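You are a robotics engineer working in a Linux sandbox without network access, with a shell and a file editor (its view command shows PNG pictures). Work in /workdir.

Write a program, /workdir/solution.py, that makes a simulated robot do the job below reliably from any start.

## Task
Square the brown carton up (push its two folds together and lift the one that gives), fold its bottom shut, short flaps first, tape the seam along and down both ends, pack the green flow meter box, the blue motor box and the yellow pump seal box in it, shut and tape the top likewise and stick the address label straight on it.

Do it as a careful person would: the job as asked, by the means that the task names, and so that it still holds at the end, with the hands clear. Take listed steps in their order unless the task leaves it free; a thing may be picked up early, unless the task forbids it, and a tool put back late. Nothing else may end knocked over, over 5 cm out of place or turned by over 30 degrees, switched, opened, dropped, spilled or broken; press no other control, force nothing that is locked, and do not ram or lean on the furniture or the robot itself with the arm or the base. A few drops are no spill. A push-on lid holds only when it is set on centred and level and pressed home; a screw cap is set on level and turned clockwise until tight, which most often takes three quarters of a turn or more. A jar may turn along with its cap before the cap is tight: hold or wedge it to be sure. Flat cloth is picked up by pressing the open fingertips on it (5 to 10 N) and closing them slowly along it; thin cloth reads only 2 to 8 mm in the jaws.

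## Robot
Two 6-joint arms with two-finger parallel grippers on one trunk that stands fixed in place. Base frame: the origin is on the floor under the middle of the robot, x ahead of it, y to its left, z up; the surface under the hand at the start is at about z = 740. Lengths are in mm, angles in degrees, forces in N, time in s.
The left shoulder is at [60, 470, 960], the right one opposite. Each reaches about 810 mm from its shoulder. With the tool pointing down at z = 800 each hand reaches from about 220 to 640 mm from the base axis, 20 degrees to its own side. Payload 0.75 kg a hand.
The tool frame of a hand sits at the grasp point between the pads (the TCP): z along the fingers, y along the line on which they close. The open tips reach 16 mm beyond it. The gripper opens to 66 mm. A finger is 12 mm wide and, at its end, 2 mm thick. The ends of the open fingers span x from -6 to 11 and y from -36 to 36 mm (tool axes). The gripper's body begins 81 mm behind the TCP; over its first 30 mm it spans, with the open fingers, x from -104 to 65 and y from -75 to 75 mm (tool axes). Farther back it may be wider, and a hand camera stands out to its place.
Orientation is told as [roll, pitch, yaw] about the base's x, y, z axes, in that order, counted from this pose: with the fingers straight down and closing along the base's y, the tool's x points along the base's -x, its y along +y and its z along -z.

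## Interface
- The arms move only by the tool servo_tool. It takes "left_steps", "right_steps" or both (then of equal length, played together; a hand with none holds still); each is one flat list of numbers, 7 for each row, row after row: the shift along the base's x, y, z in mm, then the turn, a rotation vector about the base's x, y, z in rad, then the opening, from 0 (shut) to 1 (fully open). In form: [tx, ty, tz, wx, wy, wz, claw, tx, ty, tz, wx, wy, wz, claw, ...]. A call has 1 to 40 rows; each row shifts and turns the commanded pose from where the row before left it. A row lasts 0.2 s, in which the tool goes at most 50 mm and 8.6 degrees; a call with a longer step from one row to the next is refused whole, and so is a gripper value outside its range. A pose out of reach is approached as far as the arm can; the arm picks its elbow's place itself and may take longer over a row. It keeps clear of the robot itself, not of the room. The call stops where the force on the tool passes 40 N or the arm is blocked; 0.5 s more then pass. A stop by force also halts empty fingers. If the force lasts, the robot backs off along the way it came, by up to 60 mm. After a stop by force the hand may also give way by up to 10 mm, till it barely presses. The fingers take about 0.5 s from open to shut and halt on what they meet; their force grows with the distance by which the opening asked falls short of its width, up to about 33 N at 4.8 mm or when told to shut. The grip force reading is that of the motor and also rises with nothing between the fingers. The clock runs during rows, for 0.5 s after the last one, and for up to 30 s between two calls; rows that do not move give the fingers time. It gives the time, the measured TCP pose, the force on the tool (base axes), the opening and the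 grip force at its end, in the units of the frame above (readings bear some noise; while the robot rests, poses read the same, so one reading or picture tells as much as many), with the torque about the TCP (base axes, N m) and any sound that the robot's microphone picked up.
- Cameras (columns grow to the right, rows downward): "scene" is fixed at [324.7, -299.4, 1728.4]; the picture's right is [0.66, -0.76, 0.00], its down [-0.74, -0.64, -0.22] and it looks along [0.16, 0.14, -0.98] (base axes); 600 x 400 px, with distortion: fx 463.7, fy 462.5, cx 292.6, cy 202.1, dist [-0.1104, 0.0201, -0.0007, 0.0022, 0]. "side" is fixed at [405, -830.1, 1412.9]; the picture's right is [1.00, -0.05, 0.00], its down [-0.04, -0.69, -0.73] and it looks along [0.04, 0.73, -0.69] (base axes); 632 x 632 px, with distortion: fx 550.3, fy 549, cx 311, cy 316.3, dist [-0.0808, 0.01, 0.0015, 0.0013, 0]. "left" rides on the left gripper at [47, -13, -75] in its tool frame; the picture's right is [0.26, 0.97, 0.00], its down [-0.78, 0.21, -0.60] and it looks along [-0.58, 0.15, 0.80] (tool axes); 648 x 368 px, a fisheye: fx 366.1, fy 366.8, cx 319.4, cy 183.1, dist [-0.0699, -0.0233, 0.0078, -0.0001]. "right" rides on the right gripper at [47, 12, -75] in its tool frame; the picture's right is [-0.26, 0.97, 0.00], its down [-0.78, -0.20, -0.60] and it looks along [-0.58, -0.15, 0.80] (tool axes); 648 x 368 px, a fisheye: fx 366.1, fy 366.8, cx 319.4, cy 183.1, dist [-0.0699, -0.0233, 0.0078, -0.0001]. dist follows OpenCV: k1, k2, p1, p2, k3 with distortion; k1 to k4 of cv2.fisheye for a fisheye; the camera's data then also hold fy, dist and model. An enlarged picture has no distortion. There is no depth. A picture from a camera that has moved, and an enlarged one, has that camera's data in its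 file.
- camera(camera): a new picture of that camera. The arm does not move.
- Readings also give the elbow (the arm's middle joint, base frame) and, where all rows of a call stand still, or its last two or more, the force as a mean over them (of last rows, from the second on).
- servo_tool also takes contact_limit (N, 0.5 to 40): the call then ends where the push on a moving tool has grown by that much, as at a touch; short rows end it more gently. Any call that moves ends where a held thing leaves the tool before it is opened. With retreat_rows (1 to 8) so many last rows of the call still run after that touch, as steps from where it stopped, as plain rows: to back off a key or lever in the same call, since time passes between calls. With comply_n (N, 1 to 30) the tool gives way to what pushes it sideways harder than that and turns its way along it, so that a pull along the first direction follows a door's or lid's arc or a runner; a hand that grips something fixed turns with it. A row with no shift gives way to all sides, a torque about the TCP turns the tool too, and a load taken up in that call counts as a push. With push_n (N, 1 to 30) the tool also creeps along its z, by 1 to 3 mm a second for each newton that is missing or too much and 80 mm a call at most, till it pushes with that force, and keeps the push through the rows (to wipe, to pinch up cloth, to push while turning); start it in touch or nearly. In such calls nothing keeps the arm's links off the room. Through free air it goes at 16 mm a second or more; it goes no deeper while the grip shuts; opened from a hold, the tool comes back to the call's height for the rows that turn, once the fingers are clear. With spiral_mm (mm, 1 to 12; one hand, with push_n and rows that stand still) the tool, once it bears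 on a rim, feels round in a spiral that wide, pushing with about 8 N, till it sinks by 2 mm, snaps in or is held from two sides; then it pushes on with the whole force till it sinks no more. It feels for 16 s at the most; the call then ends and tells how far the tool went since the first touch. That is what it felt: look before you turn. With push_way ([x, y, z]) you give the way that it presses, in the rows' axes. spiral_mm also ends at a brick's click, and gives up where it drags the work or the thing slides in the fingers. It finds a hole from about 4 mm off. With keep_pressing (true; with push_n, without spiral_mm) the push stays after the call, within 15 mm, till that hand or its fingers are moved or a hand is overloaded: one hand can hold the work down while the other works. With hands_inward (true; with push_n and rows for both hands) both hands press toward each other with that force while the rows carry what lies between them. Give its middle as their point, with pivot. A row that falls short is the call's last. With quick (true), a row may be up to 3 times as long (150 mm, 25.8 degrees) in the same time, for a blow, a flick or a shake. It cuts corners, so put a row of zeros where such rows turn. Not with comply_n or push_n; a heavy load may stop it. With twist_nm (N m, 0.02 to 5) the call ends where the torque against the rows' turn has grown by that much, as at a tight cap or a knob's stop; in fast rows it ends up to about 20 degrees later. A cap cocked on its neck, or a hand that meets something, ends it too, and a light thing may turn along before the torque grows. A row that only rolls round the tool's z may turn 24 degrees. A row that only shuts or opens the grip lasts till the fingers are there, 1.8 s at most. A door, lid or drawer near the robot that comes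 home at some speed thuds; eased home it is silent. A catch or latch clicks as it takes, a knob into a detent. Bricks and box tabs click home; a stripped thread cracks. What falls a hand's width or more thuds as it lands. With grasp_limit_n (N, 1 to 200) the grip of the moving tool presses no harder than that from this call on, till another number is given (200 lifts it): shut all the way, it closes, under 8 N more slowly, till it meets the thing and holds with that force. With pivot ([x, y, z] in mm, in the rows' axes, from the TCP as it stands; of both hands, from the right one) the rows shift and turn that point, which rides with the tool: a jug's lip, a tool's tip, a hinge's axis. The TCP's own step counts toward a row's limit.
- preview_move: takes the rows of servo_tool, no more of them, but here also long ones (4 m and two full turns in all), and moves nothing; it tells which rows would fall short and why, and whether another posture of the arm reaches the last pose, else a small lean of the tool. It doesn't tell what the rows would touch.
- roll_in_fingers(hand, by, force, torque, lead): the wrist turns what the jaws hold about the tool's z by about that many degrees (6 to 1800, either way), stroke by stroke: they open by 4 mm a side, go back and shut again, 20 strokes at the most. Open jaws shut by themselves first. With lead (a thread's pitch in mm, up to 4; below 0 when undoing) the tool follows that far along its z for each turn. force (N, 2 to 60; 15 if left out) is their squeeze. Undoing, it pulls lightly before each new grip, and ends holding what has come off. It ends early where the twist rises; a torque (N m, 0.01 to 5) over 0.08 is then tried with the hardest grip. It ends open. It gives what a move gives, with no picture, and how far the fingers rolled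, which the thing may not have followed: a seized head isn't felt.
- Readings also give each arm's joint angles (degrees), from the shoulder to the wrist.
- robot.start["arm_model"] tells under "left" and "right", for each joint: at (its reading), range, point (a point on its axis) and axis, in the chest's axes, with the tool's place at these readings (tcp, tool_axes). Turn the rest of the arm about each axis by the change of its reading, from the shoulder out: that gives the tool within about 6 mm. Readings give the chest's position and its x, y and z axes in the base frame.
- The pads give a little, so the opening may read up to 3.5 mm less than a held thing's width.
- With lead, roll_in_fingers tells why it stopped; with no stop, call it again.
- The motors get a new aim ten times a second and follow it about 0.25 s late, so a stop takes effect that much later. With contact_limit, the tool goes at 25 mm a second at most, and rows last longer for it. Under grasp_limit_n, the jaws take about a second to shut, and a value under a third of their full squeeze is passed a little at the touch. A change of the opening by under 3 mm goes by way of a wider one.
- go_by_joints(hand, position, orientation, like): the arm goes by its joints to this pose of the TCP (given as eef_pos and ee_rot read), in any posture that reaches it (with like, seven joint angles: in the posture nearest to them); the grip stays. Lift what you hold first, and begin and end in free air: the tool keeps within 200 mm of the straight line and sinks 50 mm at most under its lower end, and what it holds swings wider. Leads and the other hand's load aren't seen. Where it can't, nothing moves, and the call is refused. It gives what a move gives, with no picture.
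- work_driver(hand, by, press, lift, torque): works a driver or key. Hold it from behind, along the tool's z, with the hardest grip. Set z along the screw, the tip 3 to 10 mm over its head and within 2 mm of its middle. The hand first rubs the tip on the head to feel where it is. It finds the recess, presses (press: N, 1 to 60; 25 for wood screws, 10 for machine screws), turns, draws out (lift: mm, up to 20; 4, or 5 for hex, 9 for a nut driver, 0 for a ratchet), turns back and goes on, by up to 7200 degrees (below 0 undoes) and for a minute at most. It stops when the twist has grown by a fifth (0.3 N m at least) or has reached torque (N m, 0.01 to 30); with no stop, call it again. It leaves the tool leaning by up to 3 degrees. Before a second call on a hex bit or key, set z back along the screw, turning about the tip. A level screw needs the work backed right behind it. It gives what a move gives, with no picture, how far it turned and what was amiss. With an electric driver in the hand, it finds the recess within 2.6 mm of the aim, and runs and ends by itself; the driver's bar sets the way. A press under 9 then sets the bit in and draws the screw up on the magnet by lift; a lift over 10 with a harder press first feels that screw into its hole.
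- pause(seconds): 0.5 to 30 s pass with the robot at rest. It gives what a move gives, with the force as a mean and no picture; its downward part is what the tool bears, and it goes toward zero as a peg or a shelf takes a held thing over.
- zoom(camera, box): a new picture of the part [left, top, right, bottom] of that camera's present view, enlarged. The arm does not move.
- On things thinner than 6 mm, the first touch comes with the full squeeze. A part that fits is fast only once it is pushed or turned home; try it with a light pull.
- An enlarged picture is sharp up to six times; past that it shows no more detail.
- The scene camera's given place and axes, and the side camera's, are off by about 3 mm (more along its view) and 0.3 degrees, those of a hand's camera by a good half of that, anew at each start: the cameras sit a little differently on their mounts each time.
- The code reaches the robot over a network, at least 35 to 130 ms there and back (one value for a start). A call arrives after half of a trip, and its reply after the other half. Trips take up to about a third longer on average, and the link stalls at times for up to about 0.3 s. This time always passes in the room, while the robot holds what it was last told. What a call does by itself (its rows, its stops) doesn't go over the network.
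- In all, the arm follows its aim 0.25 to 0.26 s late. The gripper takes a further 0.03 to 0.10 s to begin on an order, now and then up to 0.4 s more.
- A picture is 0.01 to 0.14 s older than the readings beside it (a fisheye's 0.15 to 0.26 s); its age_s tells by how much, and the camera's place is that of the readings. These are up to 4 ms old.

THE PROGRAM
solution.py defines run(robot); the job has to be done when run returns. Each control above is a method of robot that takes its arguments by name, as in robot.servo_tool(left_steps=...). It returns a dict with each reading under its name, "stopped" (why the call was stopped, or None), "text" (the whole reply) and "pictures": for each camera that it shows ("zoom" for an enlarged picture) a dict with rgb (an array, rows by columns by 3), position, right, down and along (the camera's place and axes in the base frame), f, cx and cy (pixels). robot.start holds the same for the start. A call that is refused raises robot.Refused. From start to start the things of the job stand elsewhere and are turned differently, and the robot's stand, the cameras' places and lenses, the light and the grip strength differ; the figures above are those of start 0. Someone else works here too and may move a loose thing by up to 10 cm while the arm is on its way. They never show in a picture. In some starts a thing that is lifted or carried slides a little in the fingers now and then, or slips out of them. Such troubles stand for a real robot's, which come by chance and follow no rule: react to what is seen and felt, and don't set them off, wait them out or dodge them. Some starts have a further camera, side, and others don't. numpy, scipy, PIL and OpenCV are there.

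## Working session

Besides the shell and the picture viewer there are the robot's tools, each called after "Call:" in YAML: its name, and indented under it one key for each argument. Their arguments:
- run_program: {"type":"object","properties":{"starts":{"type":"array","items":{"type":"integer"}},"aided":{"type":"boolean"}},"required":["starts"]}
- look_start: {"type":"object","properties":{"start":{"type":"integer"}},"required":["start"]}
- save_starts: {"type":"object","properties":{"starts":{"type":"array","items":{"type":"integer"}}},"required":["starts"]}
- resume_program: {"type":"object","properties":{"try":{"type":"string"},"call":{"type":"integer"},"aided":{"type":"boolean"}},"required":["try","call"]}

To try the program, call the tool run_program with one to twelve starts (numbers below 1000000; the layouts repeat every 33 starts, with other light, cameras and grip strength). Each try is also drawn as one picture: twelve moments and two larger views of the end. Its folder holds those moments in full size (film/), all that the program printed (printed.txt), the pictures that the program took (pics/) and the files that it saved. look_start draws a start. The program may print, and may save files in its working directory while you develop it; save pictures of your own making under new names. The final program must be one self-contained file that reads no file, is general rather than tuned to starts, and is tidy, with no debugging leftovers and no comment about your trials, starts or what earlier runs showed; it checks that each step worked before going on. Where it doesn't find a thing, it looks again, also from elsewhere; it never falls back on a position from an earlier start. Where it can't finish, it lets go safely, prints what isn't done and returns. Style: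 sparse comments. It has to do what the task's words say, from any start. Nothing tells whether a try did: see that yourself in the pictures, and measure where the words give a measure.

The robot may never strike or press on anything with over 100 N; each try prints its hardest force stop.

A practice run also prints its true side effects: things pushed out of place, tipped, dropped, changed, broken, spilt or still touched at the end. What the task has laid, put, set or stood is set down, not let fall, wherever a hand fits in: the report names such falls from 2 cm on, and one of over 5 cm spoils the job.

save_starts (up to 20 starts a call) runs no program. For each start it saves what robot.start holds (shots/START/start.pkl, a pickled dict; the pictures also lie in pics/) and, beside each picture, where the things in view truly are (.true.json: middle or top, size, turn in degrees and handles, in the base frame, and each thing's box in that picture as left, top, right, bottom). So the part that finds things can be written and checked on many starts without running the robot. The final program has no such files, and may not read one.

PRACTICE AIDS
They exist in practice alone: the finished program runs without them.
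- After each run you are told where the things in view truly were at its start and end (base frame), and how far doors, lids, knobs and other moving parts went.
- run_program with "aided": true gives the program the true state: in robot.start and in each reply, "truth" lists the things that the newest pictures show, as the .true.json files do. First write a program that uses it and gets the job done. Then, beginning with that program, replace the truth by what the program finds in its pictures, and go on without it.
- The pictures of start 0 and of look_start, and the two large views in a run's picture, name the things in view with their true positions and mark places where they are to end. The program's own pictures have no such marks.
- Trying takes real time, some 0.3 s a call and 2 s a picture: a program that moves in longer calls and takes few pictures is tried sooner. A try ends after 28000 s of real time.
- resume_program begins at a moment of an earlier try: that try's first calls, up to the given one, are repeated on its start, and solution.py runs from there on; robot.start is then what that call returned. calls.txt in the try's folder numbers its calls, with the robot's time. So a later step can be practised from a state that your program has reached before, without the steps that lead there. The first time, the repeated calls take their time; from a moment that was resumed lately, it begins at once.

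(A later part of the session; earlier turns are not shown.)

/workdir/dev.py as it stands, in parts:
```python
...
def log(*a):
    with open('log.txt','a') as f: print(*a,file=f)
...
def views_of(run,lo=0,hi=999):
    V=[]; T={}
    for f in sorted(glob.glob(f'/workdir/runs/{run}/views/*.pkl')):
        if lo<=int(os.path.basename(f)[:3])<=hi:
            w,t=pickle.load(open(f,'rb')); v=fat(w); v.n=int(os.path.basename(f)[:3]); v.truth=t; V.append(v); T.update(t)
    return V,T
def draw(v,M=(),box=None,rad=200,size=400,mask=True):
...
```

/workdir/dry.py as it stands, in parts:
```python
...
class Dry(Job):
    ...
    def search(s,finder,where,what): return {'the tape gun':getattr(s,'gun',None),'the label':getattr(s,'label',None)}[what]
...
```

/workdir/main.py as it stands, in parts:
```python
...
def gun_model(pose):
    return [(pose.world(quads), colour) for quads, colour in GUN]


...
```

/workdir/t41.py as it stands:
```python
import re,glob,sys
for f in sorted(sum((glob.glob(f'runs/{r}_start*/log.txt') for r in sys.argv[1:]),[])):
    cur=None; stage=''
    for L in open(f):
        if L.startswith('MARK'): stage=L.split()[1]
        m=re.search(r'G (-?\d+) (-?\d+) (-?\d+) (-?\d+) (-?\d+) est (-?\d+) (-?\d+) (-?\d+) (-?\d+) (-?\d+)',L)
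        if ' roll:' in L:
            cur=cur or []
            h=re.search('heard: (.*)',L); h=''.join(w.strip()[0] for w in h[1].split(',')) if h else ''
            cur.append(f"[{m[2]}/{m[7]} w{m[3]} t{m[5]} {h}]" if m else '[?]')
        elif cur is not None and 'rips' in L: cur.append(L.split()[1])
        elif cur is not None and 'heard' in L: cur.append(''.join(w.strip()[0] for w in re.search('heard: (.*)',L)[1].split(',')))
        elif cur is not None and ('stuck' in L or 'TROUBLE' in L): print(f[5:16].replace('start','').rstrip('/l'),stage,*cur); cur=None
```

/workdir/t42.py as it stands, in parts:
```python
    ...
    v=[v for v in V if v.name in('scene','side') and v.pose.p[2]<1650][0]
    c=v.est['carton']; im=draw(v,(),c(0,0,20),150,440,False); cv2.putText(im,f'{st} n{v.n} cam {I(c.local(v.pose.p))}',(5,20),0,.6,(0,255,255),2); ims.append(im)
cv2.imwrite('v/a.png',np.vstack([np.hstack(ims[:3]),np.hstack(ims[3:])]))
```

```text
truly, parts that move: brown carton left bottom flap turns from 90 (shut) to 0 (open) degrees: 0 at the start, 0 to 141.6 on the way, 89.7 at the end; brown carton front bottom flap turns from 90 (shut) to 0 (open) degrees: 0 at the start, 0 to 90.3 on the way, 90 at the end; brown carton left wall turns from 90 (shut) to 0 (open) degrees: 2 at the start, 2 to 135 on the way, 90.4 at the end; brown carton left top flap turns from 90 (shut) to 0 (open) degrees: 0 at the start, 0 to 129 on the way, 90 at the end; brown carton back bottom flap turns from 90 (shut) to 0 (open) degrees: 0 at the start, -3.2 to 90.3 on the way, 90 at the end; brown carton front top flap turns from 90 (shut) to 0 (open) degrees: 0 at the start, -59.5 to 90.3 on the way, 90.3 at the end; brown carton back wall turns from 90 (shut) to 0 (open) degrees: 178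 at the start, 45 to 178 on the way, 89.6 at the end; brown carton right bottom flap turns from 90 (shut) to 0 (open) degrees: -0 at the start, -0 to 141 on the way, 89.7 at the end

start 14: the program ran to its end; ended at 646 s after 451 calls; force stops 0; side effects: none; picture: runs/081_start14/film.png
truly, at the start (base frame, mm): brown carton middle [412.0, -243.0, 742.0], turned -103.0 degrees; green flow meter box middle [513.0, 12.0, 759.0], turned -108.0 degrees; brown carton inside top [369.0, -233.0, 823.0], turned -103.0 degrees; blue motor box middle [300.0, 191.0, 760.0], turned 94.0 degrees; yellow pump seal box middle [389.0, -31.0, 754.0], turned -178.0 degrees; address label middle [603.0, -30.0, 815.0], turned -94.0 degrees; brown carton left bottom flap middle [333.0, -199.0, 748.0], turned to 0.0 degrees (shut 90.0, open 0.0); brown carton left wall middle [418.0, -219.0, 748.0], turned to 2.0 degrees (shut 90.0, open 0.0); brown carton front bottom flap middle [323.0, -222.0, 742.0], turned to 0.0 degrees (shut 90.0, open 0.0); brown carton left top flap middle [503.0, -239.0, 748.0], turned to 0.0 degrees (shut 90.0, open 0.0); brown carton back bottom flap middle [287.0, -378.0, 751.0], turned to 0.0 degrees (shut 90.0, open 0.0); brown carton front top flap middle [501.0, -264.0, 742.0], turned to 0.0 degrees (shut 90.0, open 0.0); brown carton back wall middle [376.0, -399.0, 751.0], turned to 178.0 degrees (shut 90.0, open 0.0); label feeder middle [636.0, -32.0, 777.0], turned -94.0 degrees; brown carton back top flap middle [464.0, -420.0, 751.0], turned to 0.0 degrees (shut 90.0, open 0.0)
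truly, at the end (base frame, mm): brown carton middle [416.0, -71.0, 871.0], turned 149.0 degrees; green flow meter box middle [494.0, 22.0, 759.0], turned -111.0 degrees; brown carton inside top [373.0, -141.0, 916.0], turned 149.0 degrees; blue motor box middle [300.0, 191.0, 760.0], turned 94.0 degrees; yellow pump seal box middle [442.0, 116.0, 754.0], turned 56.0 degrees; address label middle [603.0, -30.0, 815.0], turned -94.0 degrees; red tape gun middle [502.0, -569.0, 769.0], turned -8.0 degrees; brown carton back wall middle [330.0, -210.0, 871.0], turned to 90.3 degrees (shut 90.0, open 0.0); brown carton back bottom flap middle [351.0, -175.0, 922.0], turned to 90.1 degrees (shut 90.0, open 0.0)
truly, parts that move: brown carton left bottom flap turns from 90 (shut) to 0 (open) degrees: 0 at the start, 0 to 140.8 on the way, 90 at the end; brown carton left wall turns from 90 (shut) to 0 (open) degrees: 2 at the start, 2 to 135 on the way, 89.7 at the end; brown carton front bottom flap turns from 90 (shut) to 0 (open) degrees: 0 at the start, 0 to 90.3 on the way, 90.3 at the end; brown carton left top flap turns from 90 (shut) to 0 (open) degrees: 0 at the start, 0 to 0 on the way, 0 at the end; brown carton back bottom flap turns from 90 (shut) to 0 (open) degrees: 0 at the start, -2.9 to 90.3 on the way, 90.1 at the end; brown carton front top flap turns from 90 (shut) to 0 (open) degrees: 0 at the start, -3.3 to 1.7 on the way, 0.6 at the end; brown carton back wall turns from 90 (shut) to 0 (open) degrees: 178 at the start, 45 to 178 on the way, 90.3 at the end; brown carton back top flap turns from 90 (shut) to 0 (open) degrees: 0 at the start, 0 to 2.6 on the way, 1.7 at the end
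636s the tape does not hold the flaps []
636s the tape does not hold the flaps []
636s the tape does not hold the flaps []
636s the tape does not hold the flaps []
636s the tape does not hold the flaps []
GAVE UP tape1

start 15: the program ran to its end; ended at 902 s after 585 calls; force stops 0; side effects: none; picture: runs/081_start15/film.png
truly, at the start (base frame, mm): brown carton middle [363.0, -131.0, 742.0], turned -57.0 degrees; green flow meter box middle [354.0, 85.0, 759.0], turned 124.0 degrees; brown carton inside top [326.0, -155.0, 823.0], turned -57.0 degrees; blue motor box middle [422.0, 251.0, 760.0], turned 169.0 degrees; yellow pump seal box middle [480.0, 46.0, 754.0], turned -27.0 degrees; address label middle [615.0, 117.0, 815.0], turned -115.0 degrees; brown carton left wall middle [349.0, -110.0, 748.0], turned to 2.0 degrees (shut 90.0, open 0.0); brown carton left bottom flap middle [276.0, -158.0, 748.0], turned to 0.0 degrees (shut 90.0, open 0.0); brown carton left top flap middle [422.0, -62.0, 748.0], turned to 0.0 degrees (shut 90.0, open 0.0); brown carton front bottom flap middle [287.0, -181.0, 742.0], turned to 0.0 degrees (shut 90.0, open 0.0); brown carton back wall middle [451.0, -264.0, 751.0], turned to 178.0 degrees (shut 90.0, open 0.0); brown carton back bottom flap middle [375.0, -315.0, 751.0], turned to 0.0 degrees (shut 90.0, open 0.0); brown carton front top flap middle [439.0, -81.0, 742.0], turned to 0.0 degrees (shut 90.0, open 0.0); brown carton right wall middle [465.0, -286.0, 745.0], turned to 2.0 degrees (shut 90.0, open 0.0); brown carton back top flap middle [527.0, -214.0, 751.0], turned to 0.0 degrees (shut 90.0, open 0.0); brown carton right bottom flap middle [392.0, -333.0, 745.0],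 turned to -0.0 degrees (shut 90.0, open 0.0)
truly, at the end (base frame, mm): brown carton middle [431.0, -53.0, 792.0], turned -33.0 degrees; address label middle [411.0, -100.0, 845.0], turned -122.0 degrees; red tape gun middle [459.0, -528.0, 769.0], turned 18.0 degrees; torn diaphragm middle [370.0, 910.0, 748.0], turned -90.0 degrees
truly, parts that move: brown carton left wall turns from 90 (shut) to 0 (open) degrees: 2 at the start, 2 to 135 on the way, 90.1 at the end; brown carton left bottom flap turns from 90 (shut) to 0 (open) degrees: 0 at the start, 0 to 141.3 on the way, 89.7 at the end; brown carton left top flap turns from 90 (shut) to 0 (open) degrees: 0 at the start, 0 to 128.8 on the way, 90 at the end; brown carton front bottom flap turns from 90 (shut) to 0 (open) degrees: 0 at the start, -1.5 to 90.3 on the way, 90 at the end; brown carton back wall turns from 90 (shut) to 0 (open) degrees: 178 at the start, 45 to 178 on the way, 89.9 at the end; brown carton back bottom flap turns from 90 (shut) to 0 (open) degrees: 0 at the start, -2.4 to 90.3 on the way, 90 at the end; brown carton front top flap turns from 90 (shut) to 0 (open) degrees: 0 at the start, -59.5 to 90.3 on the way, 90.3 at the end; brown carton right wall turns from 90 (shut) to 0 (open) degrees: 2 at the start, 2 to 135 on the way, 90.1 at the end

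start 16: the program ran to its end; ended at 264 s after 116 calls; force stops 0; side effects: none; picture: runs/081_start16/film.png
truly, at the start (base frame, mm): brown carton middle [501.0, -217.0, 742.0], turned -101.0 degrees; green flow meter box middle [382.0, 229.0, 759.0], turned 31.0 degrees; brown carton inside top [457.0, -208.0, 823.0], turned -101.0 degrees; blue motor box middle [415.0, 3.0, 760.0], turned -127.0 degrees; yellow pump seal box middle [579.0, 0.0, 754.0], turned 169.0 degrees; address label middle [596.0, 201.0, 815.0], turned -112.0 degrees; brown carton left bottom flap middle [420.0, -175.0, 748.0], turned to 0.0 degrees (shut 90.0, open 0.0); brown carton front bottom flap middle [411.0, -199.0, 742.0], turned to 0.0 degrees (shut 90.0, open 0.0); brown carton back bottom flap middle [381.0, -356.0, 751.0], turned to 0.0 degrees (shut 90.0, open 0.0); brown carton left wall middle [505.0, -192.0, 748.0], turned to 2.0 degrees (shut 90.0, open 0.0); brown carton back wall middle [470.0, -373.0, 751.0], turned to 178.0 degrees (shut 90.0, open 0.0); brown carton left top flap middle [591.0, -209.0, 748.0], turned to 0.0 degrees (shut 90.0, open 0.0); brown carton front top flap middle [590.0, -234.0, 742.0], turned to 0.0 degrees (shut 90.0, open 0.0); brown carton back top flap middle [560.0, -391.0, 751.0], turned to 0.0 degrees (shut 90.0, open 0.0); red tape gun middle [464.0, -561.0, 769.0], turned 12.0 degrees
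truly, at the end (base frame, mm): brown carton middle [501.0, -217.0, 742.0], turned -101.0 degrees; green flow meter box middle [382.0, 229.0, 759.0], turned 31.0 degrees; brown carton inside top [457.0, -208.0, 823.0], turned -101.0 degrees; blue motor box middle [415.0, 3.0, 760.0], turned -127.0 degrees; yellow pump seal box middle [579.0, 0.0, 754.0], turned 169.0 degrees; address label middle [596.0, 201.0, 815.0], turned -112.0 degrees; red tape gun middle [464.0, -561.0, 769.0], turned 12.0 degrees; brown carton right bottom flap middle [380.0, -382.0, 745.0], turned to -0.0 degrees (shut 90.0, open 0.0); brown carton back bottom flap middle [381.0, -356.0, 751.0], turned to 0.0 degrees (shut 90.0, open 0.0); brown carton right wall middle [465.0, -398.0, 745.0], turned to 2.0 degrees (shut 90.0, open 0.0); brown carton back wall middle [470.0, -373.0, 751.0], turned to 178.0 degrees (shut 90.0, open 0.0); brown carton back top flap middle [560.0, -391.0, 751.0], turned to 0.0 degrees (shut 90.0, open 0.0)
truly, parts that move: brown carton left bottom flap turns from 90 (shut) to 0 (open) degrees: 0 at the start, 0 to 0 on the way, 0 at the end; brown carton front bottom flap turns from 90 (shut) to 0 (open) degrees: 0 at the start, 0 to 0 on the way, 0 at the end; brown carton back bottom flap turns from 90 (shut) to 0 (open) degrees: 0 at the start, 0 to 0 on the way, 0 at the end; brown carton left wall turns from 90 (shut) to 0 (open) degrees: 2 at the start, 2 to 2 on the way, 2 at the end; brown carton back wall turns from 90 (shut) to 0 (open) degrees: 178 at the start, 178 to 178 on the way, 178 at the end; brown carton left top flap turns from 90 (shut) to 0 (open) degrees: 0 at the start, 0 to 0 on the way, 0 at the end; brown carton front top flap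 turns from 90 (shut) to 0 (open) degrees: 0 at the start, 0 to 0 on the way, 0 at the end; brown carton back top flap turns from 90 (shut) to 0 (open) degrees: 0 at the start, 0 to 0 on the way, 0 at the end
55s cannot find the carton ['search:873']
107s cannot find the carton ['search:873']
158s cannot find the carton ['search:873']
211s cannot find the carton ['search:873']
263s cannot find the carton ['search:873']
GAVE UP survey

start 18: the program ran to its end; ended at 1222 s after 803 calls; force stops 0; side effects: none; picture: runs/081_start18/film.png
truly, at the start (base frame, mm): brown carton middle [415.0, -244.0, 742.0], turned -11.0 degrees; green flow meter box middle [300.0, 142.0, 759.0], turned 100.0 degrees; brown carton inside top [407.0, -287.0, 823.0], turned -11.0 degrees; blue motor box middle [345.0, -1.0, 760.0], turned 77.0 degrees; yellow pump seal box middle [574.0, -47.0, 754.0], turned -103.0 degrees; address label middle [475.0, 156.0, 815.0], turned -112.0 degrees; brown carton left wall middle [391.0, -239.0, 748.0], turned to 2.0 degrees (shut 90.0, open 0.0); brown carton left bottom flap middle [374.0, -324.0, 748.0], turned to 0.0 degrees (shut 90.0, open 0.0); brown carton front bottom flap middle [397.0, -333.0, 742.0], turned to 0.0 degrees (shut 90.0, open 0.0); brown carton left top flap middle [408.0, -153.0, 748.0], turned to 0.0 degrees (shut 90.0, open 0.0); brown carton front top flap middle [433.0, -154.0, 742.0], turned to 0.0 degrees (shut 90.0, open 0.0); brown carton back wall middle [572.0, -275.0, 751.0], turned to 178.0 degrees (shut 90.0, open 0.0); brown carton back bottom flap middle [554.0, -365.0, 751.0], turned to 0.0 degrees (shut 90.0, open 0.0); brown carton back top flap middle [590.0,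 -186.0, 751.0], turned to 0.0 degrees (shut 90.0, open 0.0); brown carton right bottom flap middle [580.0, -366.0, 745.0], turned to -0.0 degrees (shut 90.0, open 0.0); label feeder middle [506.0, 143.0, 777.0], turned -112.0 degrees
truly, at the end (base frame, mm): brown carton middle [439.0, -48.0, 792.0], turned -30.0 degrees; address label middle [475.0, 156.0, 815.0], turned -112.0 degrees; red tape gun middle [430.0, -579.0, 769.0], turned 12.0 degrees; torn diaphragm middle [320.0, 860.0, 748.0], turned -90.0 degrees
truly, parts that move: brown carton left wall turns from 90 (shut) to 0 (open) degrees: 2 at the start, 2 to 135 on the way, 90 at the end; brown carton left bottom flap turns from 90 (shut) to 0 (open) degrees: 0 at the start, 0 to 140.9 on the way, 89.7 at the end; brown carton front bottom flap turns from 90 (shut) to 0 (open) degrees: 0 at the start, 0 to 90.3 on the way, 90 at the end; brown carton left top flap turns from 90 (shut) to 0 (open) degrees: 0 at the start, 0 to 128.8 on the way, 90 at the end; brown carton front top flap turns from 90 (shut) to 0 (open) degrees: 0 at the start, -58.6 to 90.3 on the way, 90.3 at the end; brown carton back wall turns from 90 (shut) to 0 (open) degrees: 178 at the start, 45 to 178 on the way, 90 at the end; brown carton back bottom flap turns from 90 (shut) to 0 (open) degrees: 0 at the start, -2.4 to 90.3 on the way, 90 at the end; brown carton back top flap turns from 90 (shut) to 0 (open) degrees: 0 at the start, -57.3 to 90.3 on the way, 90 at the end
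1213s the tape does not hold the flaps []
1213s the tape does not hold the flaps []
1213s the tape does not hold the flaps []
1213s the tape does not hold the flaps []
1213s the tape does not hold the flaps []
GAVE UP tape2

start 19: the program ran to its end; ended at 1278 s after 772 calls; force stops 0; side effects: pk label is still touched; picture: runs/081_start19/film.png
truly, at the start (base frame, mm): brown carton middle [383.0, -273.0, 742.0], turned -79.0 degrees; green flow meter box middle [441.0, 19.0, 759.0], turned 75.0 degrees; brown carton inside top [339.0, -281.0, 823.0], turned -79.0 degrees; blue motor box middle [298.0, -30.0, 760.0], turned -116.0 degrees; yellow pump seal box middle [539.0, -86.0, 754.0], turned 55.0 degrees; address label middle [538.0, 47.0, 815.0], turned -88.0 degrees; brown carton back wall middle [414.0, -430.0, 751.0], turned to 178.0 degrees (shut 90.0, open 0.0); brown carton back top flap middle [503.0, -413.0, 751.0], turned to 0.0 degrees (shut 90.0, open 0.0); brown carton front top flap middle [473.0, -256.0, 742.0], turned to 0.0 degrees (shut 90.0, open 0.0); brown carton back bottom flap middle [324.0, -447.0, 751.0], turned to 0.0 degrees (shut 90.0, open 0.0); brown carton left top flap middle [464.0, -232.0, 748.0], turned to 0.0 degrees (shut 90.0, open 0.0); brown carton left wall middle [378.0, -248.0, 748.0], turned to 2.0 degrees (shut 90.0, open 0.0); brown carton front bottom flap middle [294.0, -290.0, 742.0], turned to 0.0 degrees (shut 90.0, open 0.0); brown carton left bottom flap middle [293.0, -265.0, 748.0], turned to 0.0 degrees (shut 90.0, open 0.0); label feeder middle [571.0, 48.0, 777.0], turned -88.0 degrees; red tape gun middle [464.0, -634.0, 769.0], turned 4.0 degrees
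truly, at the end (base frame, mm): brown carton middle [426.0, -55.0, 792.0], turned -32.0 degrees; address label middle [314.0, 599.0, 998.0], turned -155.0 degrees; red tape gun middle [471.0, -637.0, 769.0], turned 3.0 degrees
truly, parts that move: brown carton back wall turns from 90 (shut) to 0 (open) degrees: 178 at the start, 45 to 178 on the way, 90.5 at the end; brown carton back top flap turns from 90 (shut) to 0 (open) degrees: 0 at the start, -56.1 to 90.3 on the way, 90.1 at the end; brown carton front top flap turns from 90 (shut) to 0 (open) degrees: 0 at the start, -60.9 to 90.3 on the way, 90.3 at the end; brown carton back bottom flap turns from 90 (shut) to 0 (open) degrees: 0 at the start, -3.8 to 90.3 on the way, 90 at the end; brown carton left top flap turns from 90 (shut) to 0 (open) degrees: 0 at the start, 0 to 129 on the way, 90 at the end; brown carton left wall turns from 90 (shut) to 0 (open) degrees: 2 at the start, 2 to 135 on the way, 89.5 at the end; brown carton front bottom flap turns from 90 (shut) to 0 (open) degrees: 0 at the start, 0 to 90.3 on the way, 90 at the end; brown carton left bottom flap turns from 90 (shut) to 0 (open) degrees: 0 at the start, 0 to 141.2 on the way, 89.7 at the end
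1061s cannot find the label ['take_label:1988', 'find_label:1974']
1115s cannot find the label ['take_label:1988', 'find_label:1974']
1169s cannot find the label ['take_label:1988', 'find_label:1974']
1223s cannot find the label ['take_label:1988', 'find_label:1974']
1277s cannot find the label ['take_label:1988', 'find_label:1974']
GAVE UP label
```

```bash
cd /workdir; ./py t41.py 081 | cut -c5-; grep -c . /dev/null; for s in 1 3 5 7 10 11 12 14 15 18 19; do echo "$s: $(grep -h 'see_gun\|INJ' runs/081_start$s/log.txt | awk '{printf "%s ", ($1=="INJECTED"?"INJ":$2)}') | $(grep -h ' taped' runs/081_start$s/log.txt | awk '{printf "%s ", substr($2,1,1)}')"; done
```

```text
1 shut1 [7/4 w3 t-1 rr] [2] [3/-1 w11 t1 rr] [2/-1 w-3 t-0 r] [8] [0/1 w-51 t2 r] [1] s
1 shut2 [4/5 w3 t-0 rr] [2] [-4/-2 w10 t1 rr] [0/1 w10 t-0 r] [9] [-0/1 w-51 t2 rr] [2] s
10 shut1 [8/4 w5 t-3 rr] [2] [-1/-2 w11 t-0 rr] [-6/-2 w-5 t-1 r] [7] [-6/1 w-49 t1 rr] [2] s
10 shut1 [13/3 w7 t-2 rr] [2] [3/-5 w11 t0 r] [-3/-5 w-6 t-0 ] [1, [5/1 w-43 t1 rr] [2] s
10 shut1 [9/0 w-2 t-1 rr] [2] r [6/-1 w10 t0 rr] r [-3/-2 w-7 t0 ] [10] [2/1 w-51 t2 rr] [2] s
11 shut1 [10/4 w9 t-1 rr] [2] [-2/-5 w11 t2 ] [-8/-7 w-2 t1 ] [0, [-5/-0 w-41 t2 r] [1] s
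11 shut1 [12/7 w8 t-1 rr] [2] [3/-2 w11 t1 r] [-5/-5 w-4 t-0 ] [1, [-2/2 w-38 t2 r] [1] s
12 shut1 [3/1 w3 t-1 rr] [2] [-4/-3 w11 t2 rr] [-6/-3 w-1 t1 ] [7] [-3/1 w-44 t2 rr] [2] s
12 shut2 [1/3 w7 t0 rr] [2] [-8/-4 w11 t3 r] sr [-7/-6 w-1 t1 ] [1, [-5/0 w-44 t3 rr] [2] s
12 shut2 [6/4 w5 t-1 rr] [2] [-3/-3 w11 t2 rr] [-4/-5 w-5 t1 ] [7] [3/1 w-44 t2 rr] [2] s
14 shut1 [5/4 w7 t-1 rr] [2] [-2/-4 w10 t1 ] [-3/-2 w2 t-0 ] [0, [2/3 w-44 t1 rr] [2] s
14 shut1 [11/4 w6 t-2 rr] [2] [-0/-5 w11 t1 r] [-6/-7 w-3 t0 ] [1, [3/1 w-41 t2 r] [1] s
14 shut1 [7/0 w0 t-1 rr] [2] [1/-5 w10 t1 ] [-6/-6 w-3 t0 ] [0, [-0/-1 w-43 t2 rr] [2] s
15 shut1 [11/4 w3 t-2 rr] [2] [3/-1 w11 t0 rr] [-2/-2 w-7 t-0 ] [9] [1/1 w-49 t1 rr] [2] s
15 shut2 [6/4 w7 t-1 rr] [2] [-0/-3 w11 t0 rr] r [-2/-6 w-5 t-1 ] [9] [4/3 w-46 t1 rr] [2] s
18 shut1 [9/6 w9 t-1 rr] [2] [-2/-4 w11 t1 r] [-5/-5 w-4 t-0 ] [1, [2/2 w-42 t1 rr] [2] s
18 shut1 [16/4 w6 t-3 rr] [2] [7/-4 w11 t-0 r] [-2/-7 w-5 t-1 ] [7] [3/-0 w-46 t1 rr] [2] s
18 shut2 [8/4 w8 t-1 rr] [2] [-2/-4 w11 t1 ] [-3/-5 w-1 t-1 ] [0, [4/3 w-45 t1 rr] [2] s
18 shut2 [5/3 w9 t-1 rr] [2] [-5/-7 w11 t1 r] [-10/-8 w-2 t0 ] [1, [-2/-0 w-43 t2 rr] [2] s
18 shut2 [5/5 w9 t-0 rr] [2] [-4/-6 w11 t1 r] [-9/-7 w-2 t-0 ] [1, [-1/1 w-43 t1 rr] [2] s
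19 shut1 [3/-0 w0 t0 rr] [2] [-1/-2 w11 t1 rr] [-1/1 w10 t-0 r] [8] [0/0 w-53 t2 rr] [2] s
19 shut2 [10/6 w6 t-2 rr] [2] [-0/-4 w11 t1 rr] [3/-3 w-2 t-1 ] [7] [11/2 w-49 t1 rr] [2] s
3 shut1 [?] [0] [0] [?] [0] [0] [?] [0] [0] [?] [0]
5 shut1 [11/7 w4 t-2 rr] [2] [1/-2 w11 t1 ] sr [-4/-4 w-5 t0 ] [0, [5/3 w-45 t1 rr] [2] s
5 shut1 [11/3 w5 t-2 rr] [2] [2/-5 w11 t1 ] [-3/-7 w-4 t0 ] [0, [5/1 w-43 t1 rr] [2] s
5 shut1 [9/4 w5 t-1 rr] [2] [2/-4 w11 t1 ] sr [-3/-7 w-5 t0 ] [0, [3/0 w-44 t1 rr] [2] s
7 shut1 [7/7 w10 t-1 rr] [2] [-4/-4 w11 t1 ] [-9/-6 w-3 t1 ] [0, [-2/1 w-47 t2 rr] [2] s
7 shut1 [2/1 w0 t0 rr] [2] [-5/-3 w11 t2 rr] [-9/-3 w-3 t1 r] [8] [-6/0 w-50 t2 rr] [2] s
0
1: 7 7 11 -0 -6 0  | T T F T 
3: -2 -5 346s 348s INJ -5 -5 -5 -5 -5 -5 -5  | 
5: 3 -2 6 -1 -2 8 -1 -2 5  | F F F F F F F F F F F F F F F F F F 
7: 5 5 7 -0 -3 2  | T T F 
10: -0 -3 2 2 -1 6 -1 -4 0  | F F F F F F F F 
11: 11 11 12 29 29 29 14 21 29 29 29 -1 30 11 20  | F 
12: 6 -2 5 1 -0 5 -1 -2 5  | T T F T 
14: -2 -2 5 2 0 10 0 -1 6  | F F F F F F F F F F F F F F F F F F 
15: 2 -3 4 -0 -3 2  | T T F T 
18: 8 1 9 7 3 9 9 2 9 7 2 10 7 4 10  | T T F F F F F F F F F F F F F F F F F F F 
19: -2 -2 1 -3 -5 -0  | T T F T 
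```

```bash
cd /workdir; cat > t46.py <<'E'
import re,glob,sys
rows=[]
for f in sorted(sum((glob.glob(f'runs/{r}_start*/log.txt') for r in sys.argv[1:]),[])):
    R=[]
    for L in open(f):
        m=re.search(r' roll:\d+ R \S+ \S+ \S+ e (\S+) (\S+) (\S+) r\d+ w(\d+) f(\d+) F (\S+) (\S+) (\S+).*G (-?\d+) (-?\d+) (-?\d+) (-?\d+) (-?\d+) est (-?\d+) (-?\d+) (-?\d+) (-?\d+) (-?\d+)(.*)',L)
        if m and m[8]=='-6' and 10<int(m[9])<70: rows.append((int(m[3]),f[5:16].replace('start','').rstrip('/l'),m[10],m[13],m[19].count('rip')))
rows.sort()
print(' | '.join(f'{e} v{v} t{t} r{r}' for e,n,v,t,r in rows))
E
./py t46.py 079 080 081
cat > t47.py <<'E'
from dev import *
import re
ims=[]
for st,k in ((3,1),(3,2),(11,2),(5,2),(12,5),(18,2)):
    V,T=views_of(f'081_start{st}',0,999)
    V=[v for v in V if v.name=='left' and 'right' in v.est['held'] and v.est['held']['right'][0]=='gun']
    v=V[k]; G=v.est['right']@v.est['held']['right'][1].pose
    im=draw(v,gun_model(G)[:2]); cv2.putText(im,f'{st} n{v.n}',(5,20),0,.6,(0,255,255),2); ims.append(im)
cv2.imwrite('v/a.png',np.vstack([np.hstack(ims[i:i+2]) for i in (0,2,4)]))
E
./py t47.py
```

```text
-10 v-0 t1 r1 | -9 v-5 t1 r1 | -8 v-2 t2 r0 | -8 v3 t1 r1 | -8 v-2 t1 r0 | -8 v-2 t1 r1 | -8 v2 t1 r0 | -7 v-0 t1 r2 | -7 v-3 t2 r2 | -7 v-2 t1 r0 | -7 v1 t1 r0 | -7 v-4 t1 r1 | -6 v-8 t3 r1 | -6 v7 t-0 r1 | -6 v1 t1 r0 | -6 v2 t1 r0 | -6 v-4 t1 r0 | -5 v3 t0 r1 | -5 v-4 t2 r2 | -4 v-0 t0 r2 | -4 v-0 t1 r2 | -3 v-2 t-1 r2 | -3 v3 t1 r2 | -3 v-1 t-0 r2 | -3 v3 t0 r2 | -3 v-1 t1 r2 | -3 v-5 t2 r2 | -2 v-6 t1 r2 | -2 v-1 t-1 r2 | -2 v-2 t-1 r2 | -2 v-7 t1 r2 | -2 v-4 t1 r2 | -2 v6 t0 r2 | -1 v-4 t-0 r2 | -1 v-4 t-0 r2 | -1 v-2 t-1 r2 | -1 v-3 t-0 r2 | -1 v-7 t1 r2 | -1 v2 t-0 r2 | -1 v-0 t-0 r2 | -1 v-4 t1 r2 | 0 v4 t-1 r2 | 0 v-11 t3 r1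 | 0 v-1 t-0 r2 | 0 v-2 t0 r2 | 0 v-2 t1 r2 | 0 v-9 t1 r2 | 1 v-2 t-0 r2 | 1 v-0 t1 r2 | 1 v-7 t2 r2 | 1 v-2 t1 r2 | 1 v-5 t1 r2 | 2 v-3 t-0 r2 | 2 v1 t-1 r2 | 2 v-9 t0 r2 | 2 v-0 t0 r2 | 2 v1 t1 r3 | 2 v-0 t-0 r2 | 2 v4 t-0 r2 | 2 v-4 t1 r2 | 3 v-3 t0 r2 | 3 v3 t-0 r2 | 3 v6 t-0 r3 | 3 v6 t-1 r2 | 3 v-4 t2 r2 | 4 v-1 t0 r2 | 7 v6 t-1 r2 | 8 v7 t-1 r2 | 9 v13 t-1 r2
```

View /workdir/v/a.png

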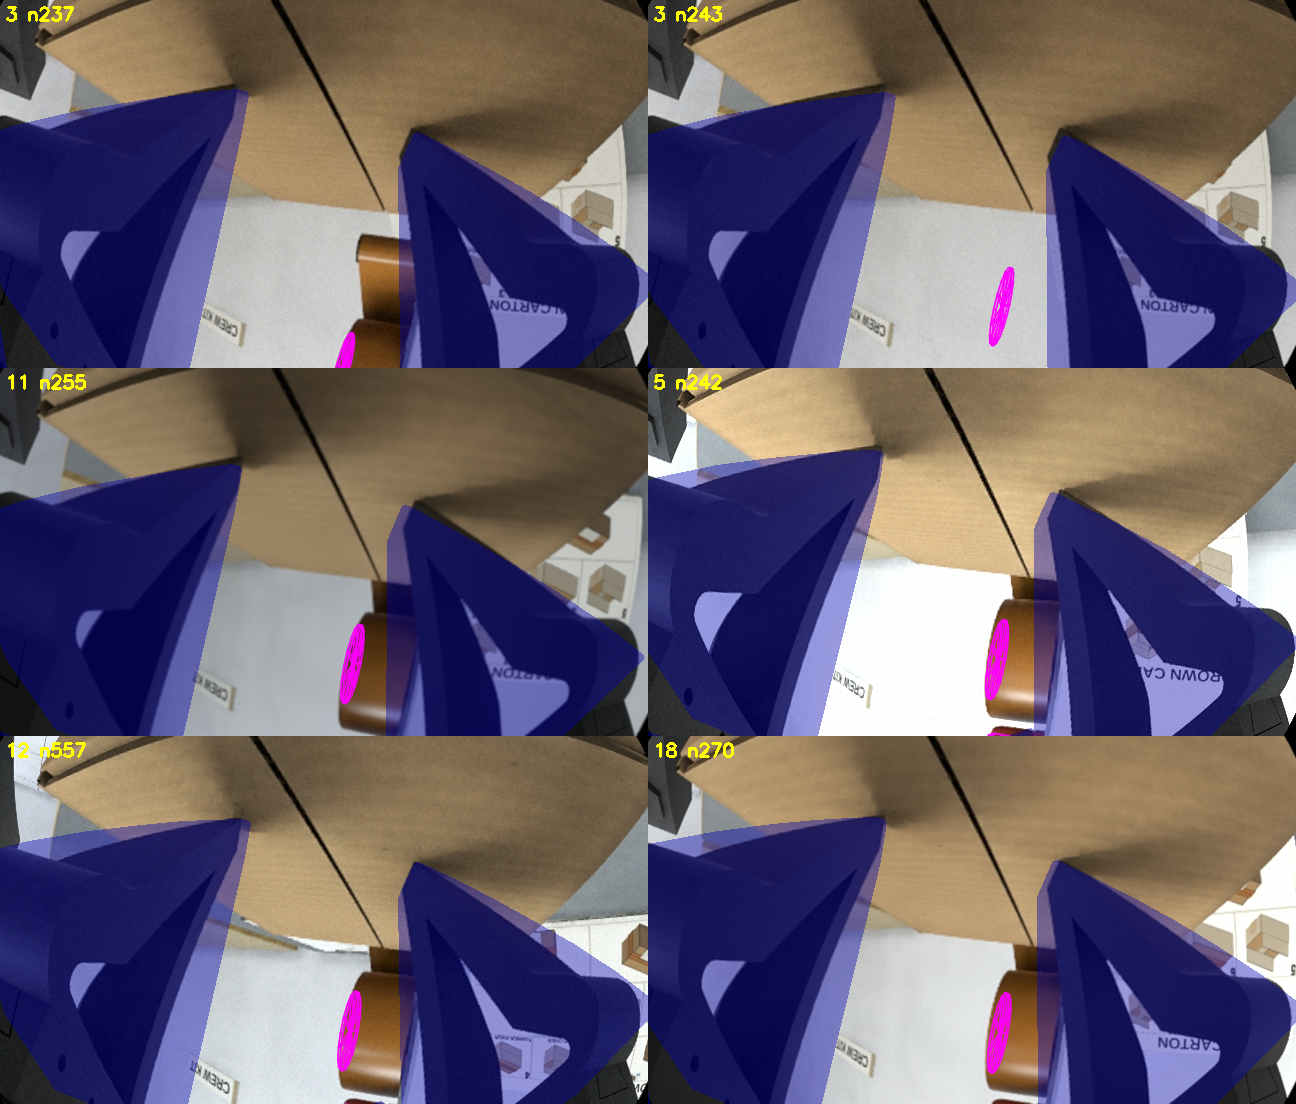

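```bash
cd /workdir; ls; wc -l src/*.py; cat inject.txt; cat stop.txt
```

```text
__pycache__
chk.py
d1.txt
d2.txt
d_0.txt
d_16.txt
d_24.txt
d_8.txt
dev.py
devsol.py
dry.py
e1.py
e2.py
e3.py
e4.py
e5.py
e6.py
e7.py
ed1.py
ed2.py
ends.py
eng.py
ex.py
exp_grip.py
exp_gun.py
exp_long.py
exp_overbend.py
exp_pop.py
exp_pop2.py
fitk.py
inject.txt
lay.pkl
lib.py
log.pkl
main.py
main_080.py
main_old.py
mk
mklay.py
pics
py
rl
runs
sh.py
shots
solution.py
src
st
st.py
start0
stats.py
stop.txt
sub.py
t1.py
t10.py
t11.py
t12.py
t13.py
t14.py
t15.py
t16.py
t17.py
t18.py
t19.py
t2.py
t20.py
t21.py
t22.py
t23.py
t24.py
t25.py
t26.py
t27.py
t28.py
t29.py
t3.py
t30.py
t31.py
t32.py
t33.py
t34.py
t4.py
t40.py
t41.py
t42.py
t43.py
t44.py
t45.py
t46.py
t47.py
t5.py
t6.py
t7.py
t8.py
t9.py
tab.py
truthof.py
v
   159 src/a_geometry.py
   259 src/b_arms.py
   176 src/c_sight.py
   144 src/d_things.py
   164 src/e_eyes.py
   293 src/f_boxes.py
   261 src/g_flat.py
   266 src/h_flaps.py
   226 src/i_tape.py
   121 src/j_label.py
   108 src/k_job.py
  2177 total
3 bottom
5 top
label
```

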